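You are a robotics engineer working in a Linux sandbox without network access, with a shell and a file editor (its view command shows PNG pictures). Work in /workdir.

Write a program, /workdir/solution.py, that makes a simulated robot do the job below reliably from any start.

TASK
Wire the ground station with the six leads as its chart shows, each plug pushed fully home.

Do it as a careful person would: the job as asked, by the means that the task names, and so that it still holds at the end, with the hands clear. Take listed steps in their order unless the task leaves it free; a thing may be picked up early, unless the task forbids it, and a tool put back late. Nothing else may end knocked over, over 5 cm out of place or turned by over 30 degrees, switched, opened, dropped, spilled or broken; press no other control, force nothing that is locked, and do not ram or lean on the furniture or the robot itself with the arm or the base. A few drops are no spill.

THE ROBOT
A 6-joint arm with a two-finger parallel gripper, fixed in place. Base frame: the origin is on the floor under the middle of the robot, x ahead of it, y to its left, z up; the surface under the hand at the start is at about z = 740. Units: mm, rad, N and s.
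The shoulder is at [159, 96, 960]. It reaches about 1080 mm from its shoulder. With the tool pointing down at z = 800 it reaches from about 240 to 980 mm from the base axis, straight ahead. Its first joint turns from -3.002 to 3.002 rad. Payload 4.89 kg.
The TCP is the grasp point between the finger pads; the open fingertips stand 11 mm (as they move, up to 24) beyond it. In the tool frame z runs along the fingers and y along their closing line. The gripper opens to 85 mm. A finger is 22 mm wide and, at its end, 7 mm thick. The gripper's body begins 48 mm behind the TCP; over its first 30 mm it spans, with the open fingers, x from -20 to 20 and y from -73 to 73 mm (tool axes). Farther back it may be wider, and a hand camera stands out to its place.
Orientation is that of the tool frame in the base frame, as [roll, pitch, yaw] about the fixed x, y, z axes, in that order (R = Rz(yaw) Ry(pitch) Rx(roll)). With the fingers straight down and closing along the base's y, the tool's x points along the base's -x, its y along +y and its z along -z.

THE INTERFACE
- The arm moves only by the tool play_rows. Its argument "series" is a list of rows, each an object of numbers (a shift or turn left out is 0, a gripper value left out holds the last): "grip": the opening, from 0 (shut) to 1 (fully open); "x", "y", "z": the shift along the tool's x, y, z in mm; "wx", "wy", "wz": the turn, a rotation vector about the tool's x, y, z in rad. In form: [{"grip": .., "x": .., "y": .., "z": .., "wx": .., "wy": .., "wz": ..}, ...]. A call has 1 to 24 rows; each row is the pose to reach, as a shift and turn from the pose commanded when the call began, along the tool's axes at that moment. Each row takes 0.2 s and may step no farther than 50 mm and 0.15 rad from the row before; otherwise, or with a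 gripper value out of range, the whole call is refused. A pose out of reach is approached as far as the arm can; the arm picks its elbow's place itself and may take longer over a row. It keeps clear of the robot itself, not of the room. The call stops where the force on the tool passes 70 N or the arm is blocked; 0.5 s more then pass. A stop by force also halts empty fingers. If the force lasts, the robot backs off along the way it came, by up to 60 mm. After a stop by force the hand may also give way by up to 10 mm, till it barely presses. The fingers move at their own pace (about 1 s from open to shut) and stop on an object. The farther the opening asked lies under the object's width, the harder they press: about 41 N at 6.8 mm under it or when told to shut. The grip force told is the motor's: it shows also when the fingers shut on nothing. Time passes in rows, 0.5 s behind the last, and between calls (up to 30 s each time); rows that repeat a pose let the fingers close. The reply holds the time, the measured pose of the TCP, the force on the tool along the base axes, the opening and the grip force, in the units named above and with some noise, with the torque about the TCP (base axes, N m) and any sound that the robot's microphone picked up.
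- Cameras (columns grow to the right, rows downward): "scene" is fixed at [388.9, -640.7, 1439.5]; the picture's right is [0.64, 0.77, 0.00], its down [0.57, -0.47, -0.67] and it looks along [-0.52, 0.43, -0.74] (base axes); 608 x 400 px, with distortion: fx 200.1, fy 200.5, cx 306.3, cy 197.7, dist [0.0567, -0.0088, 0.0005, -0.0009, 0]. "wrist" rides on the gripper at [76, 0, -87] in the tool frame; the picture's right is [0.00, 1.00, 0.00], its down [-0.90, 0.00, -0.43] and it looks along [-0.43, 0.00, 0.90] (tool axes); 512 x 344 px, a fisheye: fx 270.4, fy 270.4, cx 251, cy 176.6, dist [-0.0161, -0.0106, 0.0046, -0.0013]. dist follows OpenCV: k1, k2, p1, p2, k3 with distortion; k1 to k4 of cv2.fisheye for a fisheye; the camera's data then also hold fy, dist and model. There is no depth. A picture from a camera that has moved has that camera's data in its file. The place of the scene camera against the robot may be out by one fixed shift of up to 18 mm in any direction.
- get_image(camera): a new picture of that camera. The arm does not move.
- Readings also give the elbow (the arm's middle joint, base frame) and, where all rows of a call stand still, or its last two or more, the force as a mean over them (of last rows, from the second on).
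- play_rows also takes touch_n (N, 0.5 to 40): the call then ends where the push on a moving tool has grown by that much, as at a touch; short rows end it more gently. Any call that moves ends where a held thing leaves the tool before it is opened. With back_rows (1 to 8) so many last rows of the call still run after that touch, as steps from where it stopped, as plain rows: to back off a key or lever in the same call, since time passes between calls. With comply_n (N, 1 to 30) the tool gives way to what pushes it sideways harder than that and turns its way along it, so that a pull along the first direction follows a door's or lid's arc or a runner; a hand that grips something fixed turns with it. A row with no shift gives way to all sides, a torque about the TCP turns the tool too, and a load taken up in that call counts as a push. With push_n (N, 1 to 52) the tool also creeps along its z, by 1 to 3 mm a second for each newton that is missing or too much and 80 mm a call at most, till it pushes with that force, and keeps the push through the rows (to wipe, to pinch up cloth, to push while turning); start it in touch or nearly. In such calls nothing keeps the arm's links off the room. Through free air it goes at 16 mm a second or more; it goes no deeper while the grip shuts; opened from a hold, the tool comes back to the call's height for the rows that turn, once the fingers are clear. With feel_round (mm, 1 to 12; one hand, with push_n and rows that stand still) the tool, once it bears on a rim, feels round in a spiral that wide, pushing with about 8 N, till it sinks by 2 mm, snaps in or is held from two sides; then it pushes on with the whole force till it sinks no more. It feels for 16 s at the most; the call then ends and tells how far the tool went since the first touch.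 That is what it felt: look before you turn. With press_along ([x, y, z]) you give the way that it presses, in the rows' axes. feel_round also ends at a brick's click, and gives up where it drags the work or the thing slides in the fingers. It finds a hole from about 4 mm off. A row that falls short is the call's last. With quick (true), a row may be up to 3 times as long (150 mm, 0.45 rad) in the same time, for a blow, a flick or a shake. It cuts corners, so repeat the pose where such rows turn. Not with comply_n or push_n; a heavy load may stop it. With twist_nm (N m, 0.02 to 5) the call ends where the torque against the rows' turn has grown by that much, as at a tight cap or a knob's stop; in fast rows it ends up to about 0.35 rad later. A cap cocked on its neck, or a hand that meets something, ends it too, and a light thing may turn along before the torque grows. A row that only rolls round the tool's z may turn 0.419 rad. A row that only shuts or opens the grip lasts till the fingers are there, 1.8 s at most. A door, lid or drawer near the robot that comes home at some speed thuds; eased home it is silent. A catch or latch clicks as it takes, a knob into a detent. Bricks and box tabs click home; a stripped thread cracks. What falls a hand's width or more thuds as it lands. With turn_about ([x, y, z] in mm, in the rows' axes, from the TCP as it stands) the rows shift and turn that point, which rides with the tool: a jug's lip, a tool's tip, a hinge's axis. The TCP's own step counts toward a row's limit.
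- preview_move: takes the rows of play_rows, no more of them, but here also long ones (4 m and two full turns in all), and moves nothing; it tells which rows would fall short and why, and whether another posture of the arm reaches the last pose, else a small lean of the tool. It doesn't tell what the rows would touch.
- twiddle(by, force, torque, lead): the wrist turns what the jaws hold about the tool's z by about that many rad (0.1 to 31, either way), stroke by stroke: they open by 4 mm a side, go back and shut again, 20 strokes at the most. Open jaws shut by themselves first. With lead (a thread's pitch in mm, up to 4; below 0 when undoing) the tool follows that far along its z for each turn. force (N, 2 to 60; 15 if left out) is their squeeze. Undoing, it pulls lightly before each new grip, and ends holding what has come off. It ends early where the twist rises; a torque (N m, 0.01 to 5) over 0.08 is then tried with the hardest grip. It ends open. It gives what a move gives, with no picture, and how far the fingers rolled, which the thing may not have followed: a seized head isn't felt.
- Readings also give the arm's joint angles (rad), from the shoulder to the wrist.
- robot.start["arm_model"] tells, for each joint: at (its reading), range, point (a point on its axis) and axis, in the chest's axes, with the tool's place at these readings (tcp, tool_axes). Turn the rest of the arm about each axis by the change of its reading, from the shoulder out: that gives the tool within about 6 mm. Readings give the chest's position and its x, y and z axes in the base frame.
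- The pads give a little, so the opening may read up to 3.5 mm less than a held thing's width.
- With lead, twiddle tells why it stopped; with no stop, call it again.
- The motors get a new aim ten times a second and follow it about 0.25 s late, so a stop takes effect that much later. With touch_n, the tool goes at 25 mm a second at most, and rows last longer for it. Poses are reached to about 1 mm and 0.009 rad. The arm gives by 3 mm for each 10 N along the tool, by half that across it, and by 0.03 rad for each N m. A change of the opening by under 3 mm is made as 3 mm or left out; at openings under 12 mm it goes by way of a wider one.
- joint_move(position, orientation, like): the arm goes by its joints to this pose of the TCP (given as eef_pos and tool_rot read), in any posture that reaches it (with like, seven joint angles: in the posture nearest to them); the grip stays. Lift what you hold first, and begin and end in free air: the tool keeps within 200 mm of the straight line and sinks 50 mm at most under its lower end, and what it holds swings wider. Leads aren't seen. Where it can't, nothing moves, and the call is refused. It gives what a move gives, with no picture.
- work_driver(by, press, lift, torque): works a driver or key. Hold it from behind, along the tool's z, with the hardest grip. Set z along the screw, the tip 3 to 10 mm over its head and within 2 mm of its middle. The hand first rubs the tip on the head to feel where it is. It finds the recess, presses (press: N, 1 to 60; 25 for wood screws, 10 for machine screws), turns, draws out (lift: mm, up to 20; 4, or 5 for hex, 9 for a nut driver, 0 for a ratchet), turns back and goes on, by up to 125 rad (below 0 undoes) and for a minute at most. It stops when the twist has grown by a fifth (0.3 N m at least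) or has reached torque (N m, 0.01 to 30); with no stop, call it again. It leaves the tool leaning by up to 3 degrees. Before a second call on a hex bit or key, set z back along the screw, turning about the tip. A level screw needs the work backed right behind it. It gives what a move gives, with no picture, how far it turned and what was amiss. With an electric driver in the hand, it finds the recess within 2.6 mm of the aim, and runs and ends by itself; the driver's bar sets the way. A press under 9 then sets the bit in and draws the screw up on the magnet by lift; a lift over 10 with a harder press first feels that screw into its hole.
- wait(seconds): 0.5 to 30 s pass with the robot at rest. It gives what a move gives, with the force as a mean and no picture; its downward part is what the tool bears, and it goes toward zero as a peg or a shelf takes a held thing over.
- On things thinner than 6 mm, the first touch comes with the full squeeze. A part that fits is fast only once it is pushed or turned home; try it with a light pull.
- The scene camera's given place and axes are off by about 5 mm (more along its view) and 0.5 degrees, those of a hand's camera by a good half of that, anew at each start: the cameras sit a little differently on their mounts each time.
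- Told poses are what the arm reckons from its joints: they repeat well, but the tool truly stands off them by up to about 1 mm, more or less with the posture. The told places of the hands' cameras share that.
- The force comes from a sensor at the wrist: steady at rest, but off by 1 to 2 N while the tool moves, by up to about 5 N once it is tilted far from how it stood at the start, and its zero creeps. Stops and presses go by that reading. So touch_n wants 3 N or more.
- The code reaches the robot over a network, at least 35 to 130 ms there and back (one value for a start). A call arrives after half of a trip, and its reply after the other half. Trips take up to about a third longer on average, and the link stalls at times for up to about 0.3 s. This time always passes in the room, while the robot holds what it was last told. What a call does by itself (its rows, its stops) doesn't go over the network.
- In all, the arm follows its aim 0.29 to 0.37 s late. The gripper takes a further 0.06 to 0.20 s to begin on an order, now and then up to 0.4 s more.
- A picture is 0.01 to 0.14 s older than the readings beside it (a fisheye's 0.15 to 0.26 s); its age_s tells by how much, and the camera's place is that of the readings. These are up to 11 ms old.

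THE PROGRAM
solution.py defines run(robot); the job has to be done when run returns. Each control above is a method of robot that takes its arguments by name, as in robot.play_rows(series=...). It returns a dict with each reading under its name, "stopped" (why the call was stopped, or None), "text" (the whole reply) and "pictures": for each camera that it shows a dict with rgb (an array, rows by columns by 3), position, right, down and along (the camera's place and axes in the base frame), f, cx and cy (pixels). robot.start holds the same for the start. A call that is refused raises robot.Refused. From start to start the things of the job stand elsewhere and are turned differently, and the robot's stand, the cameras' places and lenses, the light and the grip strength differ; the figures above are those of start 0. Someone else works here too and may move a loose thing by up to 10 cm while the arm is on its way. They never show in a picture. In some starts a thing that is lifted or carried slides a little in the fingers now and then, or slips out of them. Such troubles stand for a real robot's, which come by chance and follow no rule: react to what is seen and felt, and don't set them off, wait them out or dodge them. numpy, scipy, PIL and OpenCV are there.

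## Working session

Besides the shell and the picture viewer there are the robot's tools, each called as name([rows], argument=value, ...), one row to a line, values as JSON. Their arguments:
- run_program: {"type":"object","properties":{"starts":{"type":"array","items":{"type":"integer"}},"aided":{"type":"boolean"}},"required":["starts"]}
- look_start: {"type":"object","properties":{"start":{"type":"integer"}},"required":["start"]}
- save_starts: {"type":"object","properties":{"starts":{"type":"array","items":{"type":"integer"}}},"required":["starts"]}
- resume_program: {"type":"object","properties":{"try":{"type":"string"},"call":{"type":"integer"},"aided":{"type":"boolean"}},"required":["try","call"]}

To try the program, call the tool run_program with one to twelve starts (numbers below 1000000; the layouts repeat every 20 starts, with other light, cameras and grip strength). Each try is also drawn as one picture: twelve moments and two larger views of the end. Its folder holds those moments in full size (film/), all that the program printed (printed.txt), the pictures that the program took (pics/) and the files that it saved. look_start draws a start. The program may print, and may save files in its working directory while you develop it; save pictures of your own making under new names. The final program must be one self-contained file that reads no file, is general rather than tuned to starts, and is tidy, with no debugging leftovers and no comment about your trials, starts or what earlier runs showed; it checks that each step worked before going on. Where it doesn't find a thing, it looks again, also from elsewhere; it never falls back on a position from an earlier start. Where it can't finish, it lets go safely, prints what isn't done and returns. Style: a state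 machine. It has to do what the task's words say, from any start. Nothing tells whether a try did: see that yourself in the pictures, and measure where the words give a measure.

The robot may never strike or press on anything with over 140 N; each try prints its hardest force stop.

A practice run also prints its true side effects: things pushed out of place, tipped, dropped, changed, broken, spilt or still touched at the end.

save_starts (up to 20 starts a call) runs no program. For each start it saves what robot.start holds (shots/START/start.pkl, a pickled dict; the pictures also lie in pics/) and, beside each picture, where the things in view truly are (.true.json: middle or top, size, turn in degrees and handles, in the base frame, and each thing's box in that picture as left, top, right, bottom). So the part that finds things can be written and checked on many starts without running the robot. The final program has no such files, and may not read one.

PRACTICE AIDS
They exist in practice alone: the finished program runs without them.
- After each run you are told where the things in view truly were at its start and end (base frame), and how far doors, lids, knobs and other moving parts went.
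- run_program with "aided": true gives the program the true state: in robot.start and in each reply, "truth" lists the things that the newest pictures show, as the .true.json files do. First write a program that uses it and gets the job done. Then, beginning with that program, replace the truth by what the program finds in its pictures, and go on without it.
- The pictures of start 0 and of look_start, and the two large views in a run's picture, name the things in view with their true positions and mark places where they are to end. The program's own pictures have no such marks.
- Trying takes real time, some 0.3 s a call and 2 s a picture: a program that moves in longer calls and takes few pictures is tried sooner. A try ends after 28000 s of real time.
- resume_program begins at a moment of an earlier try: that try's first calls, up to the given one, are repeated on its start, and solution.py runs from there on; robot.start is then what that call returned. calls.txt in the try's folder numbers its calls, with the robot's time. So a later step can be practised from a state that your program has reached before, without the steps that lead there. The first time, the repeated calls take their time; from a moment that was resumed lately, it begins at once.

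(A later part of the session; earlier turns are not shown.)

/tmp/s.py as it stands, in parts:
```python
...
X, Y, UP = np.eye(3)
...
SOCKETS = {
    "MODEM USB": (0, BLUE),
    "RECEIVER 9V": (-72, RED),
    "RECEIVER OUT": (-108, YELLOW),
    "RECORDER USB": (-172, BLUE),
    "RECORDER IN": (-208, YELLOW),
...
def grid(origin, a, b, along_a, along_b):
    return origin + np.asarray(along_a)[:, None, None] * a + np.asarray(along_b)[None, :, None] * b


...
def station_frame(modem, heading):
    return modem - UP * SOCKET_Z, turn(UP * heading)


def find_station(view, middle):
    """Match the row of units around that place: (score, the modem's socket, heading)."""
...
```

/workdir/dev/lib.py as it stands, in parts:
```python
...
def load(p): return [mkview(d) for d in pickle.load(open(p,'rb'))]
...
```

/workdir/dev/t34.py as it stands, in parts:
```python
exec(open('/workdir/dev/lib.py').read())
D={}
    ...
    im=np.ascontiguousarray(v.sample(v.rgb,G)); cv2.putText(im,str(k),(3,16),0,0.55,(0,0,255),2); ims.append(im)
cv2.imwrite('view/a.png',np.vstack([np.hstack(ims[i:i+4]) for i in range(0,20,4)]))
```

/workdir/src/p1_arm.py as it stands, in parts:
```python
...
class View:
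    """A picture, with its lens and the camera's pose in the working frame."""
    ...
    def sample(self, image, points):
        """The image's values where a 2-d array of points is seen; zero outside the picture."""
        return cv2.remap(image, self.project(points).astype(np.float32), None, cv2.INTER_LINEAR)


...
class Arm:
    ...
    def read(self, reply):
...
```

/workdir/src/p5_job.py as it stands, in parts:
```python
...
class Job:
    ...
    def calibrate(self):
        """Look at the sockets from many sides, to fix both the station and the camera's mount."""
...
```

run_program(starts=[100,101,102,103,104,105,106,107,108,109,110,111])

```text
start 100: the program ran to its end; ended at 1188 s after 812 calls; force stops 0; side effects: none; picture: runs/034_start100/film.png
truly, at the start (base frame, mm): power lead middle [472.0, -188.0, 743.0]; power plug middle [583.0, -222.0, 746.0], turned 62.0 degrees; power plug middle [562.0, -261.0, 746.0], turned 62.0 degrees; power lead middle [273.0, -443.0, 743.0]; power plug middle [382.0, -473.0, 746.0], turned 70.0 degrees; power plug middle [367.0, -515.0, 746.0], turned 70.0 degrees; power lead middle [175.0, -444.0, 743.0]; power plug middle [284.0, -483.0, 746.0], turned 59.0 degrees; power plug middle [262.0, -521.0, 746.0], turned 59.0 degrees; video lead middle [349.0, -299.0, 743.0]; video plug middle [433.0, -381.0, 746.0], turned 35.0 degrees; video plug middle [397.0, -407.0, 746.0], turned 35.0 degrees; video lead middle [101.0, -528.0, 743.0]; video plug middle [207.0, -581.0, 746.0], turned 53.0 degrees; video plug middle [180.0, -616.0, 746.0], turned 53.0 degrees; data lead middle [424.0, -258.0, 742.0]
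truly, at the end (base frame, mm): power lead middle [522.0, -462.0, 869.0]; power plug middle [606.0, -359.0, 797.0], turned 45.0 degrees; power plug middle [420.0, -546.0, 797.0], turned -135.0 degrees; power lead middle [452.0, -589.0, 807.0]; power plug middle [462.0, -503.0, 797.0], turned -45.0 degrees; power plug middle [396.0, -570.0, 797.0], turned -135.0 degrees; power lead middle [383.0, -659.0, 834.0]; power plug middle [371.0, -594.0, 797.0], turned -46.0 degrees; power plug middle [291.0, -675.0, 797.0], turned -135.0 degrees; video lead middle [591.0, -411.0, 833.0]; video plug middle [581.0, -385.0, 795.0], turned 45.0 degrees; video plug middle [510.0, -455.0, 795.0], turned -134.0 degrees; video lead middle [431.0, -588.0, 870.0]; video plug middle [486.0, -479.0, 795.0], turned 45.0 degrees; video plug middle [321.0, -645.0, 794.0], turned -135.0 degrees; data lead middle [613.0, -416.0, 822.0]
All six leads are plugged in.

start 101: the program ran to its end; ended at 995 s after 732 calls; force stops 0; side effects: none; picture: runs/034_start101/film.png
truly, at the start (base frame, mm): power lead middle [559.0, -223.0, 743.0]; power plug middle [662.0, -277.0, 746.0], turned 51.0 degrees; power plug middle [634.0, -311.0, 746.0], turned 51.0 degrees; power lead middle [354.0, -399.0, 744.0]; power plug middle [421.0, -496.0, 746.0], turned 24.0 degrees; power plug middle [379.0, -510.0, 746.0], turned 26.0 degrees; power lead middle [226.0, -450.0, 743.0]; power plug middle [319.0, -520.0, 746.0], turned 42.0 degrees; power plug middle [287.0, -549.0, 746.0], turned 42.0 degrees; video lead middle [369.0, -353.0, 743.0]; video plug middle [485.0, -379.0, 746.0], turned 67.0 degrees; video plug middle [467.0, -419.0, 746.0], turned 67.0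 degrees; video lead middle [208.0, -522.0, 743.0]; video plug middle [287.0, -610.0, 746.0], turned 31.0 degrees; video plug middle [249.0, -633.0, 746.0], turned 31.0 degrees; data lead middle [458.0, -250.0, 742.0]
truly, at the end (base frame, mm): power lead middle [576.0, -519.0, 863.0]; power plug middle [642.0, -394.0, 797.0], turned 45.0 degrees; power plug middle [456.0, -582.0, 797.0], turned -135.0 degrees; power lead middle [513.0, -620.0, 816.0]; power plug middle [498.0, -539.0, 797.0], turned 45.0 degrees; power plug middle [431.0, -605.0, 797.0], turned -135.0 degrees; power lead middle [415.0, -691.0, 818.0]; power plug middle [407.0, -629.0, 797.0], turned -45.0 degrees; power plug middle [327.0, -710.0, 797.0], turned -135.0 degrees; video lead middle [631.0, -488.0, 814.0]; video plug middle [616.0, -420.0, 795.0], turned 45.0 degrees; video plug middle [546.0, -491.0, 795.0], turned -135.0 degrees; video lead middle [478.0, -637.0, 846.0]; video plug middle [357.0, -680.0, 795.0], turned -135.0 degrees; video plug middle [522.0, -515.0, 795.0], turned -136.0 degrees; data lead middle [647.0, -456.0, 832.0]
All six leads are plugged in.

start 102: the program ran to its end; ended at 1025 s after 711 calls; force stops 0; side effects: none; picture: runs/034_start102/film.png
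truly, at the start (base frame, mm): power lead middle [718.0, -121.0, 743.0]; power plug middle [801.0, -202.0, 746.0], turned 35.0 degrees; power plug middle [765.0, -227.0, 746.0], turned 35.0 degrees; power lead middle [493.0, -434.0, 743.0]; power plug middle [601.0, -477.0, 746.0], turned 58.0 degrees; power plug middle [577.0, -514.0, 746.0], turned 58.0 degrees; power lead middle [350.0, -452.0, 744.0]; power plug middle [465.0, -459.0, 746.0], turned 75.0 degrees; power plug middle [456.0, -494.0, 746.0], turned 79.0 degrees; video lead middle [527.0, -372.0, 743.0]; video plug middle [642.0, -398.0, 746.0], turned 67.0 degrees; video plug middle [625.0, -438.0, 746.0], turned 67.0 degrees; video lead middle [350.0, -502.0, 744.0]; video plug middle [414.0, -599.0, 746.0], turned 23.0 degrees; video plug middle [375.0, -619.0, 746.0], turned 23.0 degrees; data lead middle [632.0, -281.0, 742.0]
truly, at the end (base frame, mm): power lead middle [730.0, -457.0, 870.0]; power plug middle [818.0, -359.0, 797.0], turned 45.0 degrees; power plug middle [632.0, -546.0, 797.0], turned -134.0 degrees; power lead middle [689.0, -584.0, 816.0]; power plug middle [674.0, -504.0, 797.0], turned 44.0 degrees; power plug middle [608.0, -570.0, 797.0], turned -134.0 degrees; power lead middle [597.0, -659.0, 843.0]; power plug middle [584.0, -594.0, 797.0], turned -45.0 degrees; power plug middle [503.0, -675.0, 797.0], turned -135.0 degrees; video lead middle [800.0, -428.0, 826.0]; video plug middle [723.0, -456.0, 795.0], turned -135.0 degrees; video plug middle [793.0, -385.0, 795.0], turned -135.0 degrees; video lead middle [652.0, -599.0, 862.0]; video plug middle [699.0, -480.0, 795.0], turned -134.0 degrees; data lead middle [823.0, -416.0, 824.0]; data plug middle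 [870.0, -308.0, 797.0], turned -136.0 degrees
All six leads are plugged in.

start 103: the program ran to its end; ended at 1268 s after 914 calls; force stops 0; side effects: none; picture: runs/034_start103/film.png
truly, at the start (base frame, mm): power lead middle [542.0, -127.0, 743.0]; power plug middle [636.0, -195.0, 746.0], turned 43.0 degrees; power plug middle [604.0, -225.0, 746.0], turned 43.0 degrees; power lead middle [388.0, -398.0, 743.0]; power plug middle [467.0, -482.0, 746.0], turned 32.0 degrees; power plug middle [430.0, -506.0, 746.0], turned 32.0 degrees; power lead middle [248.0, -406.0, 742.0]; power plug middle [347.0, -467.0, 746.0], turned 47.0 degrees; power plug middle [317.0, -499.0, 746.0], turned 47.0 degrees; video lead middle [458.0, -321.0, 743.0]; video plug middle [549.0, -402.0, 746.0], turned 26.0 degrees; video plug middle [509.0, -421.0, 746.0], turned 26.0 degrees; video lead middle [229.0, -552.0, 743.0]; video plug middle [306.0, -641.0, 746.0], turned 30.0 degrees; video plug middle [268.0, -663.0, 746.0], turned 30.0 degrees; data lead middle [442.0, -238.0, 742.0]
truly, at the end (base frame, mm): power lead middle [574.0, -457.0, 821.0]; power plug middle [677.0, -359.0, 797.0], turned -45.0 degrees; power plug middle [491.0, -546.0, 797.0], turned -134.0 degrees; power lead middle [549.0, -582.0, 818.0]; power plug middle [533.0, -503.0, 797.0], turned 45.0 degrees; power plug middle [467.0, -570.0, 797.0], turned -135.0 degrees; power lead middle [460.0, -651.0, 843.0]; power plug middle [443.0, -594.0, 797.0], turned 45.0 degrees; power plug middle [362.0, -674.0, 797.0], turned -135.0 degrees; video lead middle [670.0, -395.0, 850.0]; video plug middle [581.0, -455.0, 795.0], turned -135.0 degrees; video plug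 middle [652.0, -385.0, 795.0], turned -136.0 degrees; video lead middle [512.0, -605.0, 834.0]; video plug middle [557.0, -479.0, 795.0], turned -136.0 degrees; data lead middle [706.0, -416.0, 861.0]; data plug middle [728.0, -308.0, 797.0], turned -137.0 degrees
All six leads are plugged in.

start 104: the program ran to its end; ended at 1123 s after 726 calls; force stops 0; side effects: none; picture: runs/034_start104/film.png
truly, at the start (base frame, mm): power lead middle [477.0, -188.0, 743.0]; power plug middle [582.0, -238.0, 746.0], turned 54.0 degrees; power plug middle [556.0, -273.0, 746.0], turned 54.0 degrees; power lead middle [265.0, -341.0, 743.0]; power plug middle [360.0, -407.0, 746.0], turned 45.0 degrees; power plug middle [329.0, -438.0, 746.0], turned 45.0 degrees; power lead middle [257.0, -412.0, 743.0]; power plug middle [332.0, -504.0, 746.0], turned 14.0 degrees; power plug middle [289.0, -515.0, 746.0], turned 14.0 degrees; video lead middle [315.0, -394.0, 744.0]; video plug middle [414.0, -455.0, 746.0], turned 46.0 degrees; video plug middle [384.0, -487.0, 746.0], turned 46.0 degrees; video lead middle [131.0, -464.0, 743.0]; video plug middle [189.0, -567.0, 746.0], turned 19.0 degrees; video plug middle [148.0, -581.0, 746.0], turned 19.0 degrees; data lead middle [377.0, -327.0, 742.0]
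truly, at the end (base frame, mm): power lead middle [525.0, -465.0, 869.0]; power plug middle [607.0, -359.0, 797.0], turned 45.0 degrees; power plug middle [420.0, -546.0, 797.0], turned -135.0 degrees; power lead middle [478.0, -584.0, 819.0]; power plug middle [462.0, -503.0, 797.0], turned 45.0 degrees; power plug middle [396.0, -570.0, 797.0], turned -136.0 degrees; power lead middle [371.0, -679.0, 855.0]; power plug middle [371.0, -594.0, 797.0], turned -45.0 degrees; power plug middle [291.0, -675.0, 797.0], turned -135.0 degrees; video lead middle [590.0, -428.0, 826.0]; video plug middle [510.0, -456.0, 795.0], turned -134.0 degrees; video plug middle [581.0, -385.0, 795.0], turned -135.0 degrees; video lead middle [396.0, -579.0, 817.0]; video plug middle [321.0, -645.0, 795.0], turned -134.0 degrees; video plug middle [486.0, -479.0, 795.0], turned 139.0 degrees; data lead middle [605.0, -405.0, 817.0]
All six leads are plugged in.

start 105: the program ran to its end; ended at 1112 s after 782 calls; force stops 0; side effects: none; picture: runs/034_start105/film.png
truly, at the start (base frame, mm): power lead middle [692.0, -103.0, 738.0]; power plug middle [733.0, -211.0, 746.0], turned 10.0 degrees; power plug middle [689.0, -219.0, 746.0], turned 10.0 degrees; power lead middle [461.0, -381.0, 743.0]; power plug middle [554.0, -451.0, 746.0], turned 42.0 degrees; power plug middle [521.0, -480.0, 746.0], turned 42.0 degrees; power lead middle [383.0, -395.0, 743.0]; power plug middle [459.0, -483.0, 746.0], turned 30.0 degrees; power plug middle [420.0, -504.0, 746.0], turned 30.0 degrees; video lead middle [517.0, -260.0, 744.0]; video plug middle [598.0, -350.0, 746.0], turned 33.0 degrees; video plug middle [557.0, -369.0, 746.0], turned 31.0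 degrees; video lead middle [227.0, -514.0, 743.0]; video plug middle [329.0, -574.0, 746.0], turned 49.0 degrees; video plug middle [300.0, -607.0, 746.0], turned 49.0 degrees; data lead middle [558.0, -265.0, 744.0]
truly, at the end (base frame, mm): power lead middle [655.0, -450.0, 869.0]; power plug middle [748.0, -359.0, 797.0], turned 45.0 degrees; power plug middle [562.0, -546.0, 797.0], turned -134.0 degrees; power lead middle [621.0, -583.0, 818.0]; power plug middle [604.0, -503.0, 797.0], turned 45.0 degrees; power plug middle [538.0, -570.0, 797.0], turned -135.0 degrees; power lead middle [524.0, -658.0, 835.0]; power plug middle [513.0, -593.0, 797.0], turned -45.0 degrees; power plug middle [433.0, -675.0, 797.0], turned -135.0 degrees; video lead middle [549.0, -561.0, 882.0]; video plug middle [628.0, -479.0, 795.0], turned 44.0 degrees; video plug middle [462.0, -645.0, 795.0], turned -129.0 degrees; video lead middle [729.0, -439.0, 812.0]; video plug middle [652.0, -455.0, 795.0], turned -135.0 degrees; video plug middle [722.0, -384.0, 795.0], turned 135.0 degrees; data lead middle [779.0, -388.0, 816.0]
All six leads are plugged in.

start 106: the program ran to its end; ended at 1153 s after 790 calls; force stops 0; side effects: none; picture: runs/034_start106/film.png
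truly, at the start (base frame, mm): power lead middle [630.0, -160.0, 743.0]; power plug middle [730.0, -218.0, 746.0], turned 49.0 degrees; power plug middle [702.0, -251.0, 746.0], turned 49.0 degrees; power lead middle [412.0, -429.0, 743.0]; power plug middle [527.0, -446.0, 746.0], turned 71.0 degrees; power plug middle [513.0, -488.0, 746.0], turned 70.0 degrees; power lead middle [388.0, -448.0, 745.0]; power plug middle [474.0, -525.0, 746.0], turned 40.0 degrees; power plug middle [439.0, -552.0, 746.0], turned 38.0 degrees; video lead middle [505.0, -278.0, 744.0]; video plug middle [597.0, -353.0, 746.0], turned 41.0 degrees; video plug middle [563.0, -380.0, 746.0], turned 39.0 degrees; video lead middle [274.0, -476.0, 743.0]; video plug middle [364.0, -553.0, 746.0], turned 39.0 degrees; video plug middle [330.0, -580.0, 746.0], turned 39.0 degrees; data lead middle [519.0, -216.0, 743.0]
truly, at the end (base frame, mm): power lead middle [585.0, -514.0, 808.0]; power plug middle [604.0, -503.0, 797.0], turned -45.0 degrees; power plug middle [537.0, -570.0, 797.0], turned -134.0 degrees; power lead middle [681.0, -482.0, 863.0]; power plug middle [561.0, -546.0, 797.0], turned 134.0 degrees; power plug middle [749.0, -360.0, 797.0], turned -135.0 degrees; power lead middle [522.0, -686.0, 849.0]; power plug middle [433.0, -675.0, 797.0], turned -135.0 degrees; power plug middle [513.0, -594.0, 797.0], turned -172.0 degrees; video lead middle [742.0, -411.0, 823.0]; video plug middle [652.0, -455.0, 795.0], turned -135.0 degrees; video plug middle [722.0, -384.0, 795.0], turned -136.0 degrees; video lead middle [550.0, -581.0, 836.0]; video plug middle [628.0, -479.0, 795.0], turned -46.0 degrees; video plug middle [462.0, -645.0, 795.0], turned -135.0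 degrees; data lead middle [737.0, -393.0, 803.0]
All six leads are plugged in.

start 107: the program ran to its end; ended at 1011 s after 711 calls; force stops 0; side effects: none; picture: runs/034_start107/film.png
truly, at the start (base frame, mm): power lead middle [546.0, -300.0, 743.0]; power plug middle [656.0, -340.0, 746.0], turned 59.0 degrees; power plug middle [633.0, -377.0, 746.0], turned 59.0 degrees; power lead middle [389.0, -468.0, 743.0]; power plug middle [451.0, -566.0, 746.0], turned 21.0 degrees; power plug middle [409.0, -581.0, 746.0], turned 22.0 degrees; power lead middle [241.0, -518.0, 743.0]; power plug middle [329.0, -594.0, 746.0], turned 38.0 degrees; power plug middle [294.0, -621.0, 746.0], turned 38.0 degrees; video lead middle [386.0, -398.0, 744.0]; video plug middle [481.0, -454.0, 746.0], turned 39.0 degrees; video plug middle [458.0, -502.0, 746.0], turned 45.0 degrees; video lead middle [118.0, -586.0, 742.0]; video plug middle [215.0, -654.0, 746.0], turned 44.0 degrees; video plug middle [183.0, -685.0, 746.0], turned 44.0 degrees; data lead middle [461.0, -370.0, 742.0]
truly, at the end (base frame, mm): power lead middle [562.0, -574.0, 868.0]; power plug middle [642.0, -465.0, 797.0], turned 45.0 degrees; power plug middle [455.0, -652.0, 797.0], turned -135.0 degrees; power lead middle [514.0, -689.0, 816.0]; power plug middle [497.0, -609.0, 797.0], turned 45.0 degrees; power plug middle [432.0, -677.0, 797.0], turned -135.0 degrees; power lead middle [425.0, -754.0, 825.0]; power plug middle [407.0, -700.0, 797.0], turned 46.0 degrees; power plug middle [327.0, -781.0, 797.0], turned -135.0 degrees; video lead middle [629.0, -565.0, 816.0]; video plug middle [616.0, -491.0, 795.0], turned -45.0 degrees; video plug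 middle [546.0, -561.0, 795.0], turned -135.0 degrees; video lead middle [435.0, -690.0, 835.0]; video plug middle [356.0, -751.0, 795.0], turned -135.0 degrees; video plug middle [521.0, -585.0, 795.0], turned 135.0 degrees; data lead middle [647.0, -526.0, 832.0]
All six leads are plugged in.

start 108: the program ran to its end; ended at 1005 s after 702 calls; force stops 0; side effects: none; picture: runs/034_start108/film.png
truly, at the start (base frame, mm): power lead middle [513.0, -232.0, 743.0]; power plug middle [602.0, -307.0, 746.0], turned 39.0 degrees; power plug middle [567.0, -334.0, 746.0], turned 39.0 degrees; power lead middle [275.0, -435.0, 743.0]; power plug middle [367.0, -506.0, 746.0], turned 41.0 degrees; power plug middle [333.0, -535.0, 746.0], turned 41.0 degrees; power lead middle [197.0, -533.0, 743.0]; power plug middle [305.0, -576.0, 746.0], turned 57.0 degrees; power plug middle [281.0, -613.0, 746.0], turned 57.0 degrees; video lead middle [379.0, -399.0, 743.0]; video plug middle [481.0, -459.0, 746.0], turned 49.0 degrees; video plug middle [452.0, -492.0, 746.0], turned 49.0 degrees; video lead middle [140.0, -565.0, 744.0]; video plug middle [204.0, -665.0, 746.0], turned 21.0 degrees; video plug middle [163.0, -681.0, 746.0], turned 21.0 degrees; data lead middle [370.0, -319.0, 742.0]
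truly, at the end (base frame, mm): power lead middle [514.0, -543.0, 832.0]; power plug middle [606.0, -430.0, 797.0], turned -45.0 degrees; power plug middle [420.0, -617.0, 797.0], turned -134.0 degrees; power lead middle [471.0, -653.0, 807.0]; power plug middle [462.0, -574.0, 797.0], turned 45.0 degrees; power plug middle [396.0, -641.0, 797.0], turned -135.0 degrees; power lead middle [381.0, -727.0, 822.0]; power plug middle [372.0, -664.0, 797.0], turned -45.0 degrees; power plug middle [291.0, -745.0, 797.0], turned -135.0 degrees; video lead middle [581.0, -519.0, 809.0]; video plug middle [581.0, -455.0, 795.0], turned -44.0 degrees; video plug middle [511.0, -526.0, 794.0], turned -135.0 degrees; video lead middle [442.0, -673.0, 849.0]; video plug middle [321.0, -716.0, 795.0], turned -136.0 degrees; video plug middle [486.0, -550.0, 795.0], turned -134.0 degrees; data lead middle [608.0, -484.0, 812.0]
All six leads are plugged in.

start 109: the program ran to its end; ended at 1142 s after 838 calls; force stops 0; side effects: none; picture: runs/034_start109/film.png
truly, at the start (base frame, mm): power lead middle [604.0, -92.0, 743.0]; power plug middle [716.0, -122.0, 746.0], turned 64.0 degrees; power plug middle [697.0, -161.0, 746.0], turned 64.0 degrees; power lead middle [379.0, -269.0, 743.0]; power plug middle [485.0, -316.0, 746.0], turned 55.0 degrees; power plug middle [460.0, -352.0, 746.0], turned 55.0 degrees; power lead middle [292.0, -322.0, 743.0]; power plug middle [385.0, -392.0, 746.0], turned 42.0 degrees; power plug middle [353.0, -421.0, 746.0], turned 42.0 degrees; video lead middle [440.0, -195.0, 743.0]; video plug middle [553.0, -231.0, 746.0], turned 62.0 degrees; video plug middle [532.0, -269.0, 746.0], turned 62.0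 degrees; video lead middle [302.0, -411.0, 743.0]; video plug middle [384.0, -499.0, 746.0], turned 23.0 degrees; video plug middle [343.0, -516.0, 746.0], turned 23.0 degrees; data lead middle [505.0, -140.0, 742.0]
truly, at the end (base frame, mm): power lead middle [629.0, -346.0, 824.0]; power plug middle [713.0, -253.0, 797.0], turned 45.0 degrees; power plug middle [526.0, -440.0, 797.0], turned -135.0 degrees; power lead middle [484.0, -550.0, 815.0]; power plug middle [478.0, -488.0, 797.0], turned -45.0 degrees; power plug middle [397.0, -568.0, 797.0], turned -135.0 degrees; power lead middle [543.0, -413.0, 802.0]; power plug middle [569.0, -398.0, 797.0], turned -45.0 degrees; power plug middle [502.0, -464.0, 797.0], turned -135.0 degrees; video lead middle [710.0, -334.0, 817.0]; video plug middle [687.0, -279.0, 795.0], turned 44.0 degrees; video plug middle [617.0, -349.0, 795.0], turned -135.0 degrees; video lead middle [535.0, -479.0, 870.0]; video plug middle [593.0, -373.0, 794.0], turned 44.0 degrees; video plug middle [427.0, -539.0, 795.0], turned -135.0 degrees; data lead middle [722.0, -302.0, 824.0]
All six leads are plugged in.

start 110: the program ran to its end; ended at 986 s after 707 calls; force stops 0; side effects: none; picture: runs/034_start110/film.png
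truly, at the start (base frame, mm): power lead middle [641.0, -134.0, 743.0]; power plug middle [719.0, -220.0, 746.0], turned 31.0 degrees; power plug middle [682.0, -243.0, 746.0], turned 31.0 degrees; power lead middle [350.0, -352.0, 744.0]; power plug middle [457.0, -398.0, 746.0], turned 57.0 degrees; power plug middle [432.0, -434.0, 746.0], turned 53.0 degrees; power lead middle [319.0, -359.0, 743.0]; power plug middle [387.0, -452.0, 746.0], turned 25.0 degrees; power plug middle [346.0, -473.0, 746.0], turned 24.0 degrees; video lead middle [471.0, -267.0, 743.0]; video plug middle [552.0, -353.0, 746.0], turned 32.0 degrees; video plug middle [514.0, -377.0, 746.0], turned 32.0 degrees; video lead middle [239.0, -536.0, 743.0]; video plug middle [330.0, -611.0, 746.0], turned 40.0 degrees; video plug middle [296.0, -639.0, 746.0], turned 40.0 degrees; data lead middle [525.0, -150.0, 742.0]
truly, at the end (base frame, mm): power lead middle [639.0, -437.0, 870.0]; power plug middle [712.0, -323.0, 797.0], turned 45.0 degrees; power plug middle [526.0, -511.0, 797.0], turned -135.0 degrees; power lead middle [580.0, -550.0, 812.0]; power plug middle [568.0, -468.0, 797.0], turned 45.0 degrees; power plug middle [502.0, -535.0, 797.0], turned -135.0 degrees; power lead middle [491.0, -623.0, 843.0]; power plug middle [478.0, -559.0, 797.0], turned -45.0 degrees; power plug middle [397.0, -639.0, 797.0], turned -135.0 degrees; video lead middle [704.0, -376.0, 824.0]; video plug middle [617.0, -420.0, 795.0], turned -134.0 degrees; video plug middle [687.0, -349.0, 794.0], turned -135.0 degrees; video lead middle [506.0, -541.0, 817.0]; video plug middle [427.0, -610.0, 794.0], turned -135.0 degrees; video plug middle [592.0, -444.0, 795.0], turned -134.0 degrees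; data lead middle [717.0, -380.0, 821.0]
All six leads are plugged in.

start 111: the program ran to its end; ended at 1085 s after 738 calls; force stops 0; side effects: none; picture: runs/034_start111/film.png
truly, at the start (base frame, mm): power lead middle [623.0, -151.0, 743.0]; power plug middle [730.0, -197.0, 746.0], turned 59.0 degrees; power plug middle [704.0, -232.0, 746.0], turned 54.0 degrees; power lead middle [362.0, -367.0, 743.0]; power plug middle [471.0, -405.0, 746.0], turned 63.0 degrees; power plug middle [454.0, -434.0, 746.0], turned 62.0 degrees; power lead middle [349.0, -341.0, 745.0]; power plug middle [391.0, -448.0, 746.0], turned 6.0 degrees; power plug middle [349.0, -458.0, 746.0], turned 13.0 degrees; video lead middle [445.0, -336.0, 744.0]; video plug middle [565.0, -348.0, 746.0], turned 76.0 degrees; video plug middle [549.0, -386.0, 746.0], turned 73.0 degrees; video lead middle [184.0, -489.0, 743.0]; video plug middle [301.0, -499.0, 746.0], turned 74.0 degrees; video plug middle [289.0, -542.0, 746.0], turned 74.0 degrees; data lead middle [550.0, -192.0, 742.0]
truly, at the end (base frame, mm): power lead middle [623.0, -419.0, 871.0]; power plug middle [713.0, -324.0, 797.0], turned 44.0 degrees; power plug middle [526.0, -511.0, 797.0], turned -135.0 degrees; power lead middle [582.0, -550.0, 812.0]; power plug middle [569.0, -469.0, 797.0], turned 45.0 degrees; power plug middle [503.0, -535.0, 797.0], turned -135.0 degrees; power lead middle [485.0, -646.0, 845.0]; power plug middle [478.0, -559.0, 797.0], turned -45.0 degrees; power plug middle [398.0, -640.0, 797.0], turned -135.0 degrees; video lead middle [675.0, -383.0, 822.0]; video plug middle [687.0, -349.0, 795.0], turned -45.0 degrees; video plug middle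 [617.0, -420.0, 794.0], turned 134.0 degrees; video lead middle [536.0, -551.0, 871.0]; video plug middle [592.0, -444.0, 795.0], turned 45.0 degrees; data lead middle [717.0, -380.0, 821.0]; data plug middle [764.0, -273.0, 797.0], turned -135.0 degrees
All six leads are plugged in.
```

```bash
cd /workdir; ls runs/034_start100/film runs/034_start100/pics | tail -22; tail -22 runs/034_start100/calls.txt | cut -c1-160; cat runs/034_start100/pics/$(ls runs/034_start100/pics | grep json | tail -1)
```

```text
819_wrist.json
819_wrist.png
822_wrist.json
822_wrist.png
828_wrist.json
828_wrist.png
833_wrist.json
833_wrist.png
851_wrist.json
851_wrist.png
854_wrist.json
854_wrist.png
857_wrist.json
857_wrist.png
860_wrist.json
860_wrist.png
863_wrist.json
863_wrist.png
866_wrist.json
866_wrist.png
869_wrist.json
869_wrist.png
791 1166.5 s preview_move
792 1171.3 s play_rows
793 1173.4 s play_rows
794 1173.6 s get_image
795 1173.7 s preview_move
796 1175.9 s play_rows
797 1176.0 s get_image
798 1176.1 s preview_move
799 1178.3 s play_rows
800 1178.4 s get_image
801 1178.6 s preview_move
802 1180.7 s play_rows
803 1180.8 s get_image
804 1181.0 s preview_move
805 1183.1 s play_rows
806 1183.2 s get_image
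807 1183.4 s preview_move
808 1185.5 s play_rows
809 1185.7 s get_image
810 1185.8 s preview_move
811 1188.0 s play_rows
812 1188.1 s get_image
{"position": [33.5, -577.9, 1095.0], "right": [0.7118, 0.7024, 0.0008], "down": [0.6158, -0.6246, 0.4803], "along": [0.3379, -0.3414, -0.8771], "f": 270.4, "cx": 251.0, "cy": 176.6, "fy": 270.4, "dist": [-0.0161, -0.0106, 0.0046, -0.0013], "model": "fisheye", "age_s": 0.219}
```

View /workdir/runs/034_start103/film.png

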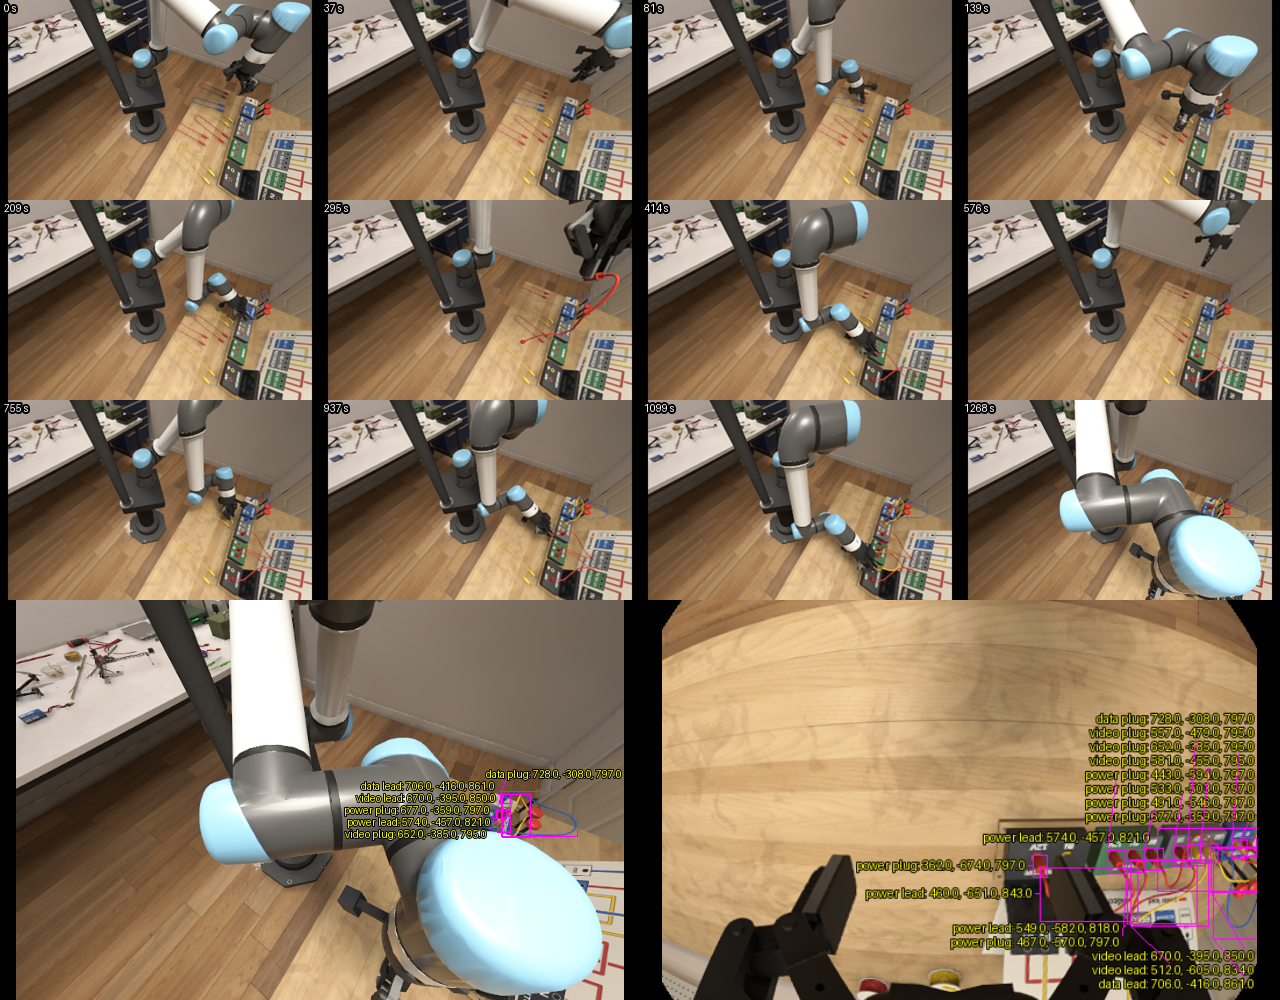

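```bash
cd /workdir; cat > dev/endcheck.py <<'E'
# endcheck.py run... : the socket row as the last survey saw it, one strip a run
exec(open('/workdir/dev/lib.py').read())
def pic(f):
    d=json.load(open(f[:-3]+'json')); d={k:np.array(v) if isinstance(v,list) else v for k,v in d.items()}; d['rgb']=cv2.imread(f)[...,::-1].copy(); return d
strips=[]
for run in sys.argv[1:]:
    F=sorted(glob.glob(run+'/pics/*_wrist.png'),key=lambda f:int(f.split('/')[-1].split('_')[0])); F=[f for f in F if not f.split('/')[-1].startswith('000')]
    base=(np.zeros(3),np.eye(3)); best=None
    for f in F[:2]:
        v=View(pic(f),base); m=find_station(v,v.pos+v.rot[:,2]*(v.pos[2]-780)/-v.rot[2,2])
        if m[0]>0.5: best=m; break
    frame,mount=calibrate([pic(x) for x in F[F.index(f)+1:F.index(f)+7]],station_frame(*best[1:]))
    V=[View(pic(f),frame,mount) for f in F[-7:]]; tiles=[]
    for name,(y,kind) in SOCKETS.items():
        v=min(V,key=lambda v:abs(v.pos[1]-y)+0.2*(v.pos[0]+400))
        t=v.sample(v.rgb,grid(np.array([-4,y,0.]),UP,Y,np.arange(92,28,-0.42),np.arange(22,-22,-0.42)))[...,::-1].copy()
        for z in (43,69): t[int((92-z)/0.42),:14]=t[int((92-z)/0.42),-14:]=(0,255,0)
        tiles.append(t)
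    s=np.hstack(tiles); cv2.putText(s,run.split('start')[1],(3,14),0,0.5,(0,255,255),1); strips.append(s)
cv2.imwrite('view/a.png',np.vstack(strips))
E
python3 dev/endcheck.py runs/034_start1*
```

```text
(no output)
```

View /workdir/view/a.png

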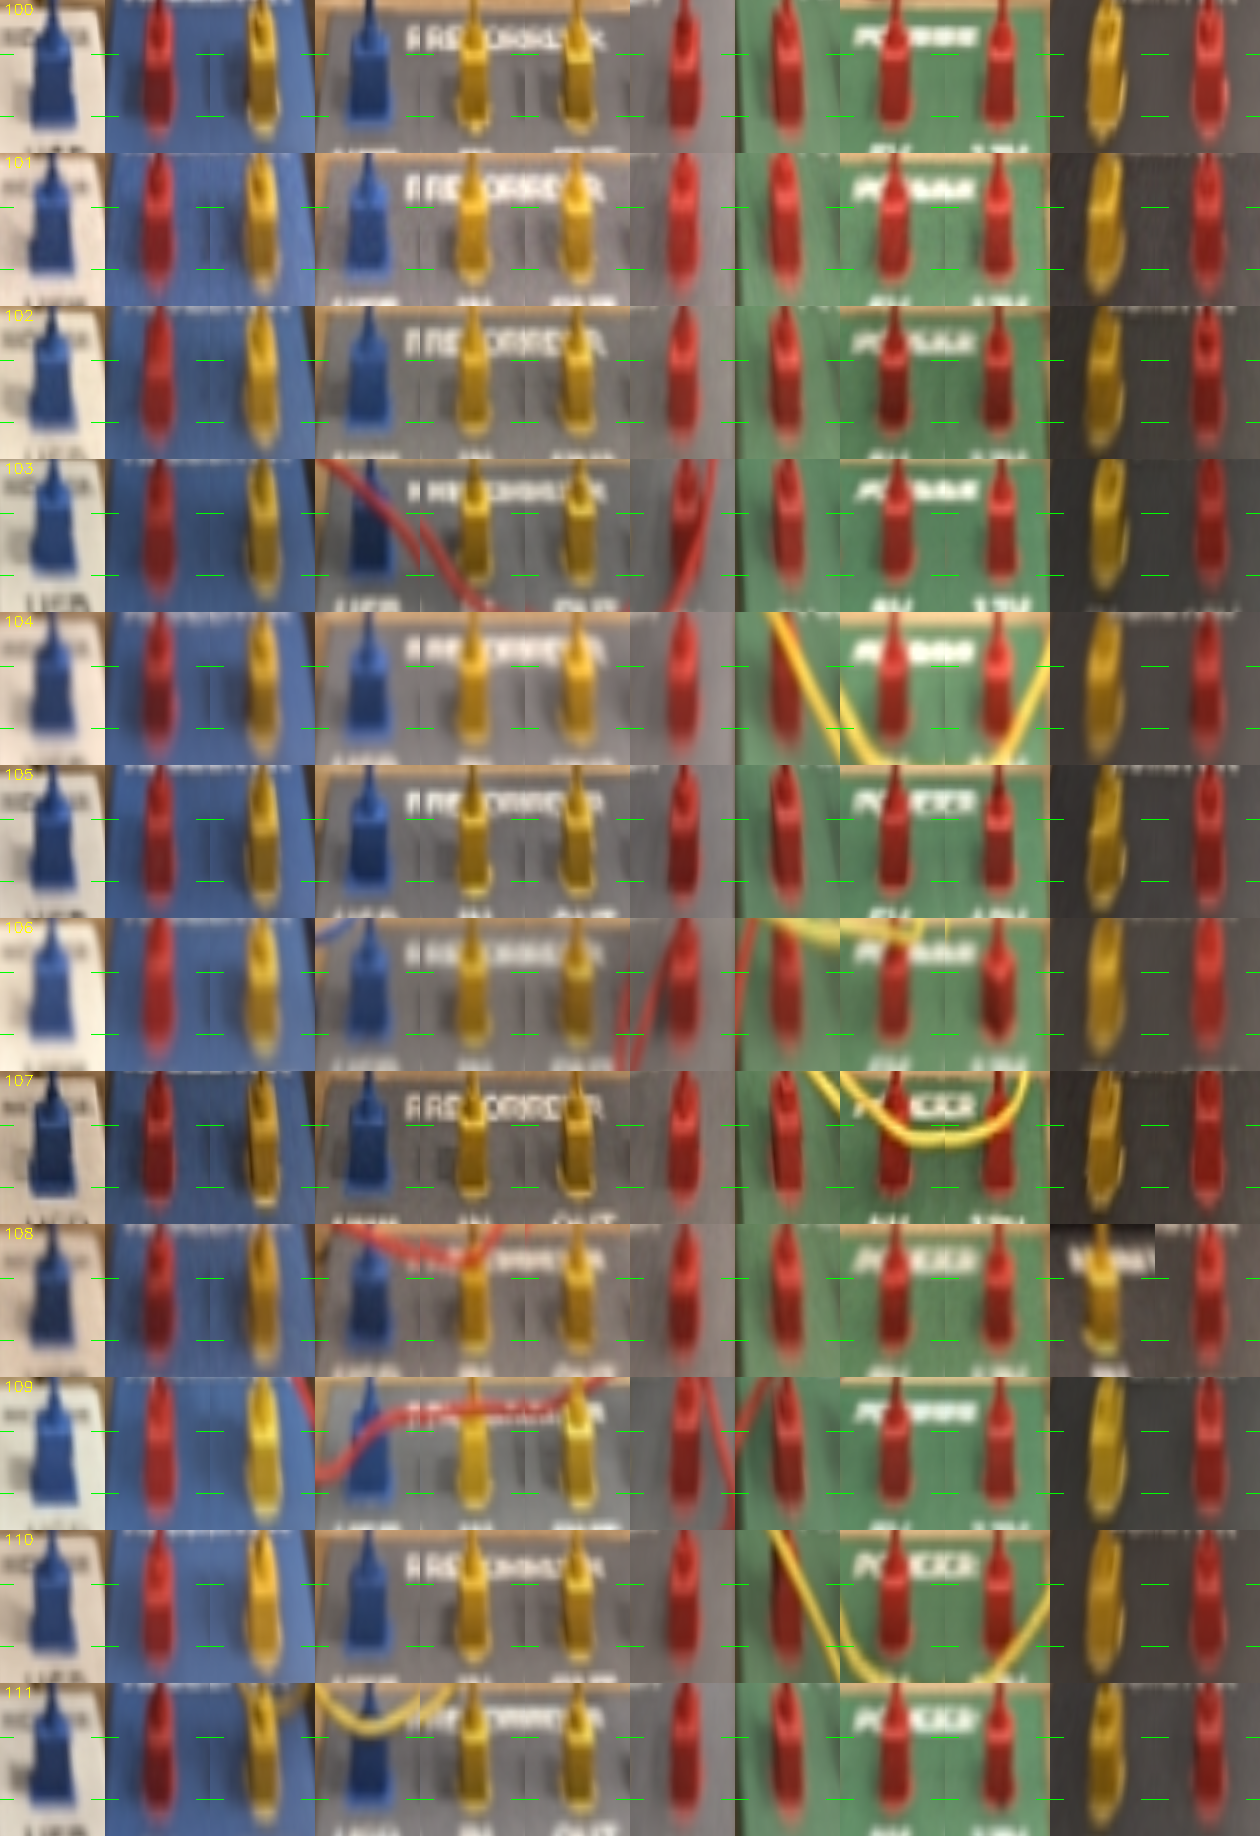

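```bash
cd /workdir; cat > dev/rounds.py <<'E'
# rounds.py run... : the rounds between surveys that were not the plain look, look, held, held
import sys,glob,json
for run in sys.argv[1:]:
    F=sorted((f for f in glob.glob(run+'/pics/*_wrist.json')),key=lambda f:int(f.split('/')[-1].split('_')[0]))[1:]
    T=[float(l.split()[1]) for l in open(run+'/calls.txt') if 'get_image' in l]
    Z=[json.load(open(f))['position'][2] for f in F]; N=[f.split('/')[-1].split('_')[0] for f in F]
    assert len(T)==len(F),(len(T),len(F))
    i=7; rounds=[]; cur=[]
    while i<len(F):
        if all(z>1040 for z in Z[i:i+6]) and i+6<=len(F):
            if i>8: rounds.append(cur)
            cur=[]; j=i
            while j<len(F) and j<i+7 and Z[j]>1040: j+=1
            i=j
        else: cur.append(i); i+=1
    odd=['r%d:%s'%(k,','.join(N[i] for i in r)) + ('' if len(r)!=4 else '(slow)') for k,r in enumerate(rounds) if len(r)!=4 or T[r[-1]+1]-T[r[-1]]>38]
    print(run.split('start')[1],'rounds',len(rounds),*odd)
E
python3 dev/rounds.py runs/034_start1*
```

```text
100 rounds 13 r0:062,065,073,083(slow) r4:330,333,340,348,361,386 r10:721,725
101 rounds 13 r3:
102 rounds 12
103 rounds 13 r1:134,137,144,149(slow) r3:288,291,297,302(slow) r11:818,821,827,835(slow) r12:913,916,922,926(slow)
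104 rounds 12 r11:712,715,721,725(slow)
105 rounds 13 r0:061,064,071,079(slow) r1:139,142 r11:711,714,720,726(slow)
106 rounds 13 r1:129,132 r12:767,770,777,781,796
107 rounds 12
108 rounds 12
109 rounds 13 r2:189,192,199,207(slow)
110 rounds 12
111 rounds 12 r6:434,437,443,451(slow) r11:734,737,743,747(slow)
```

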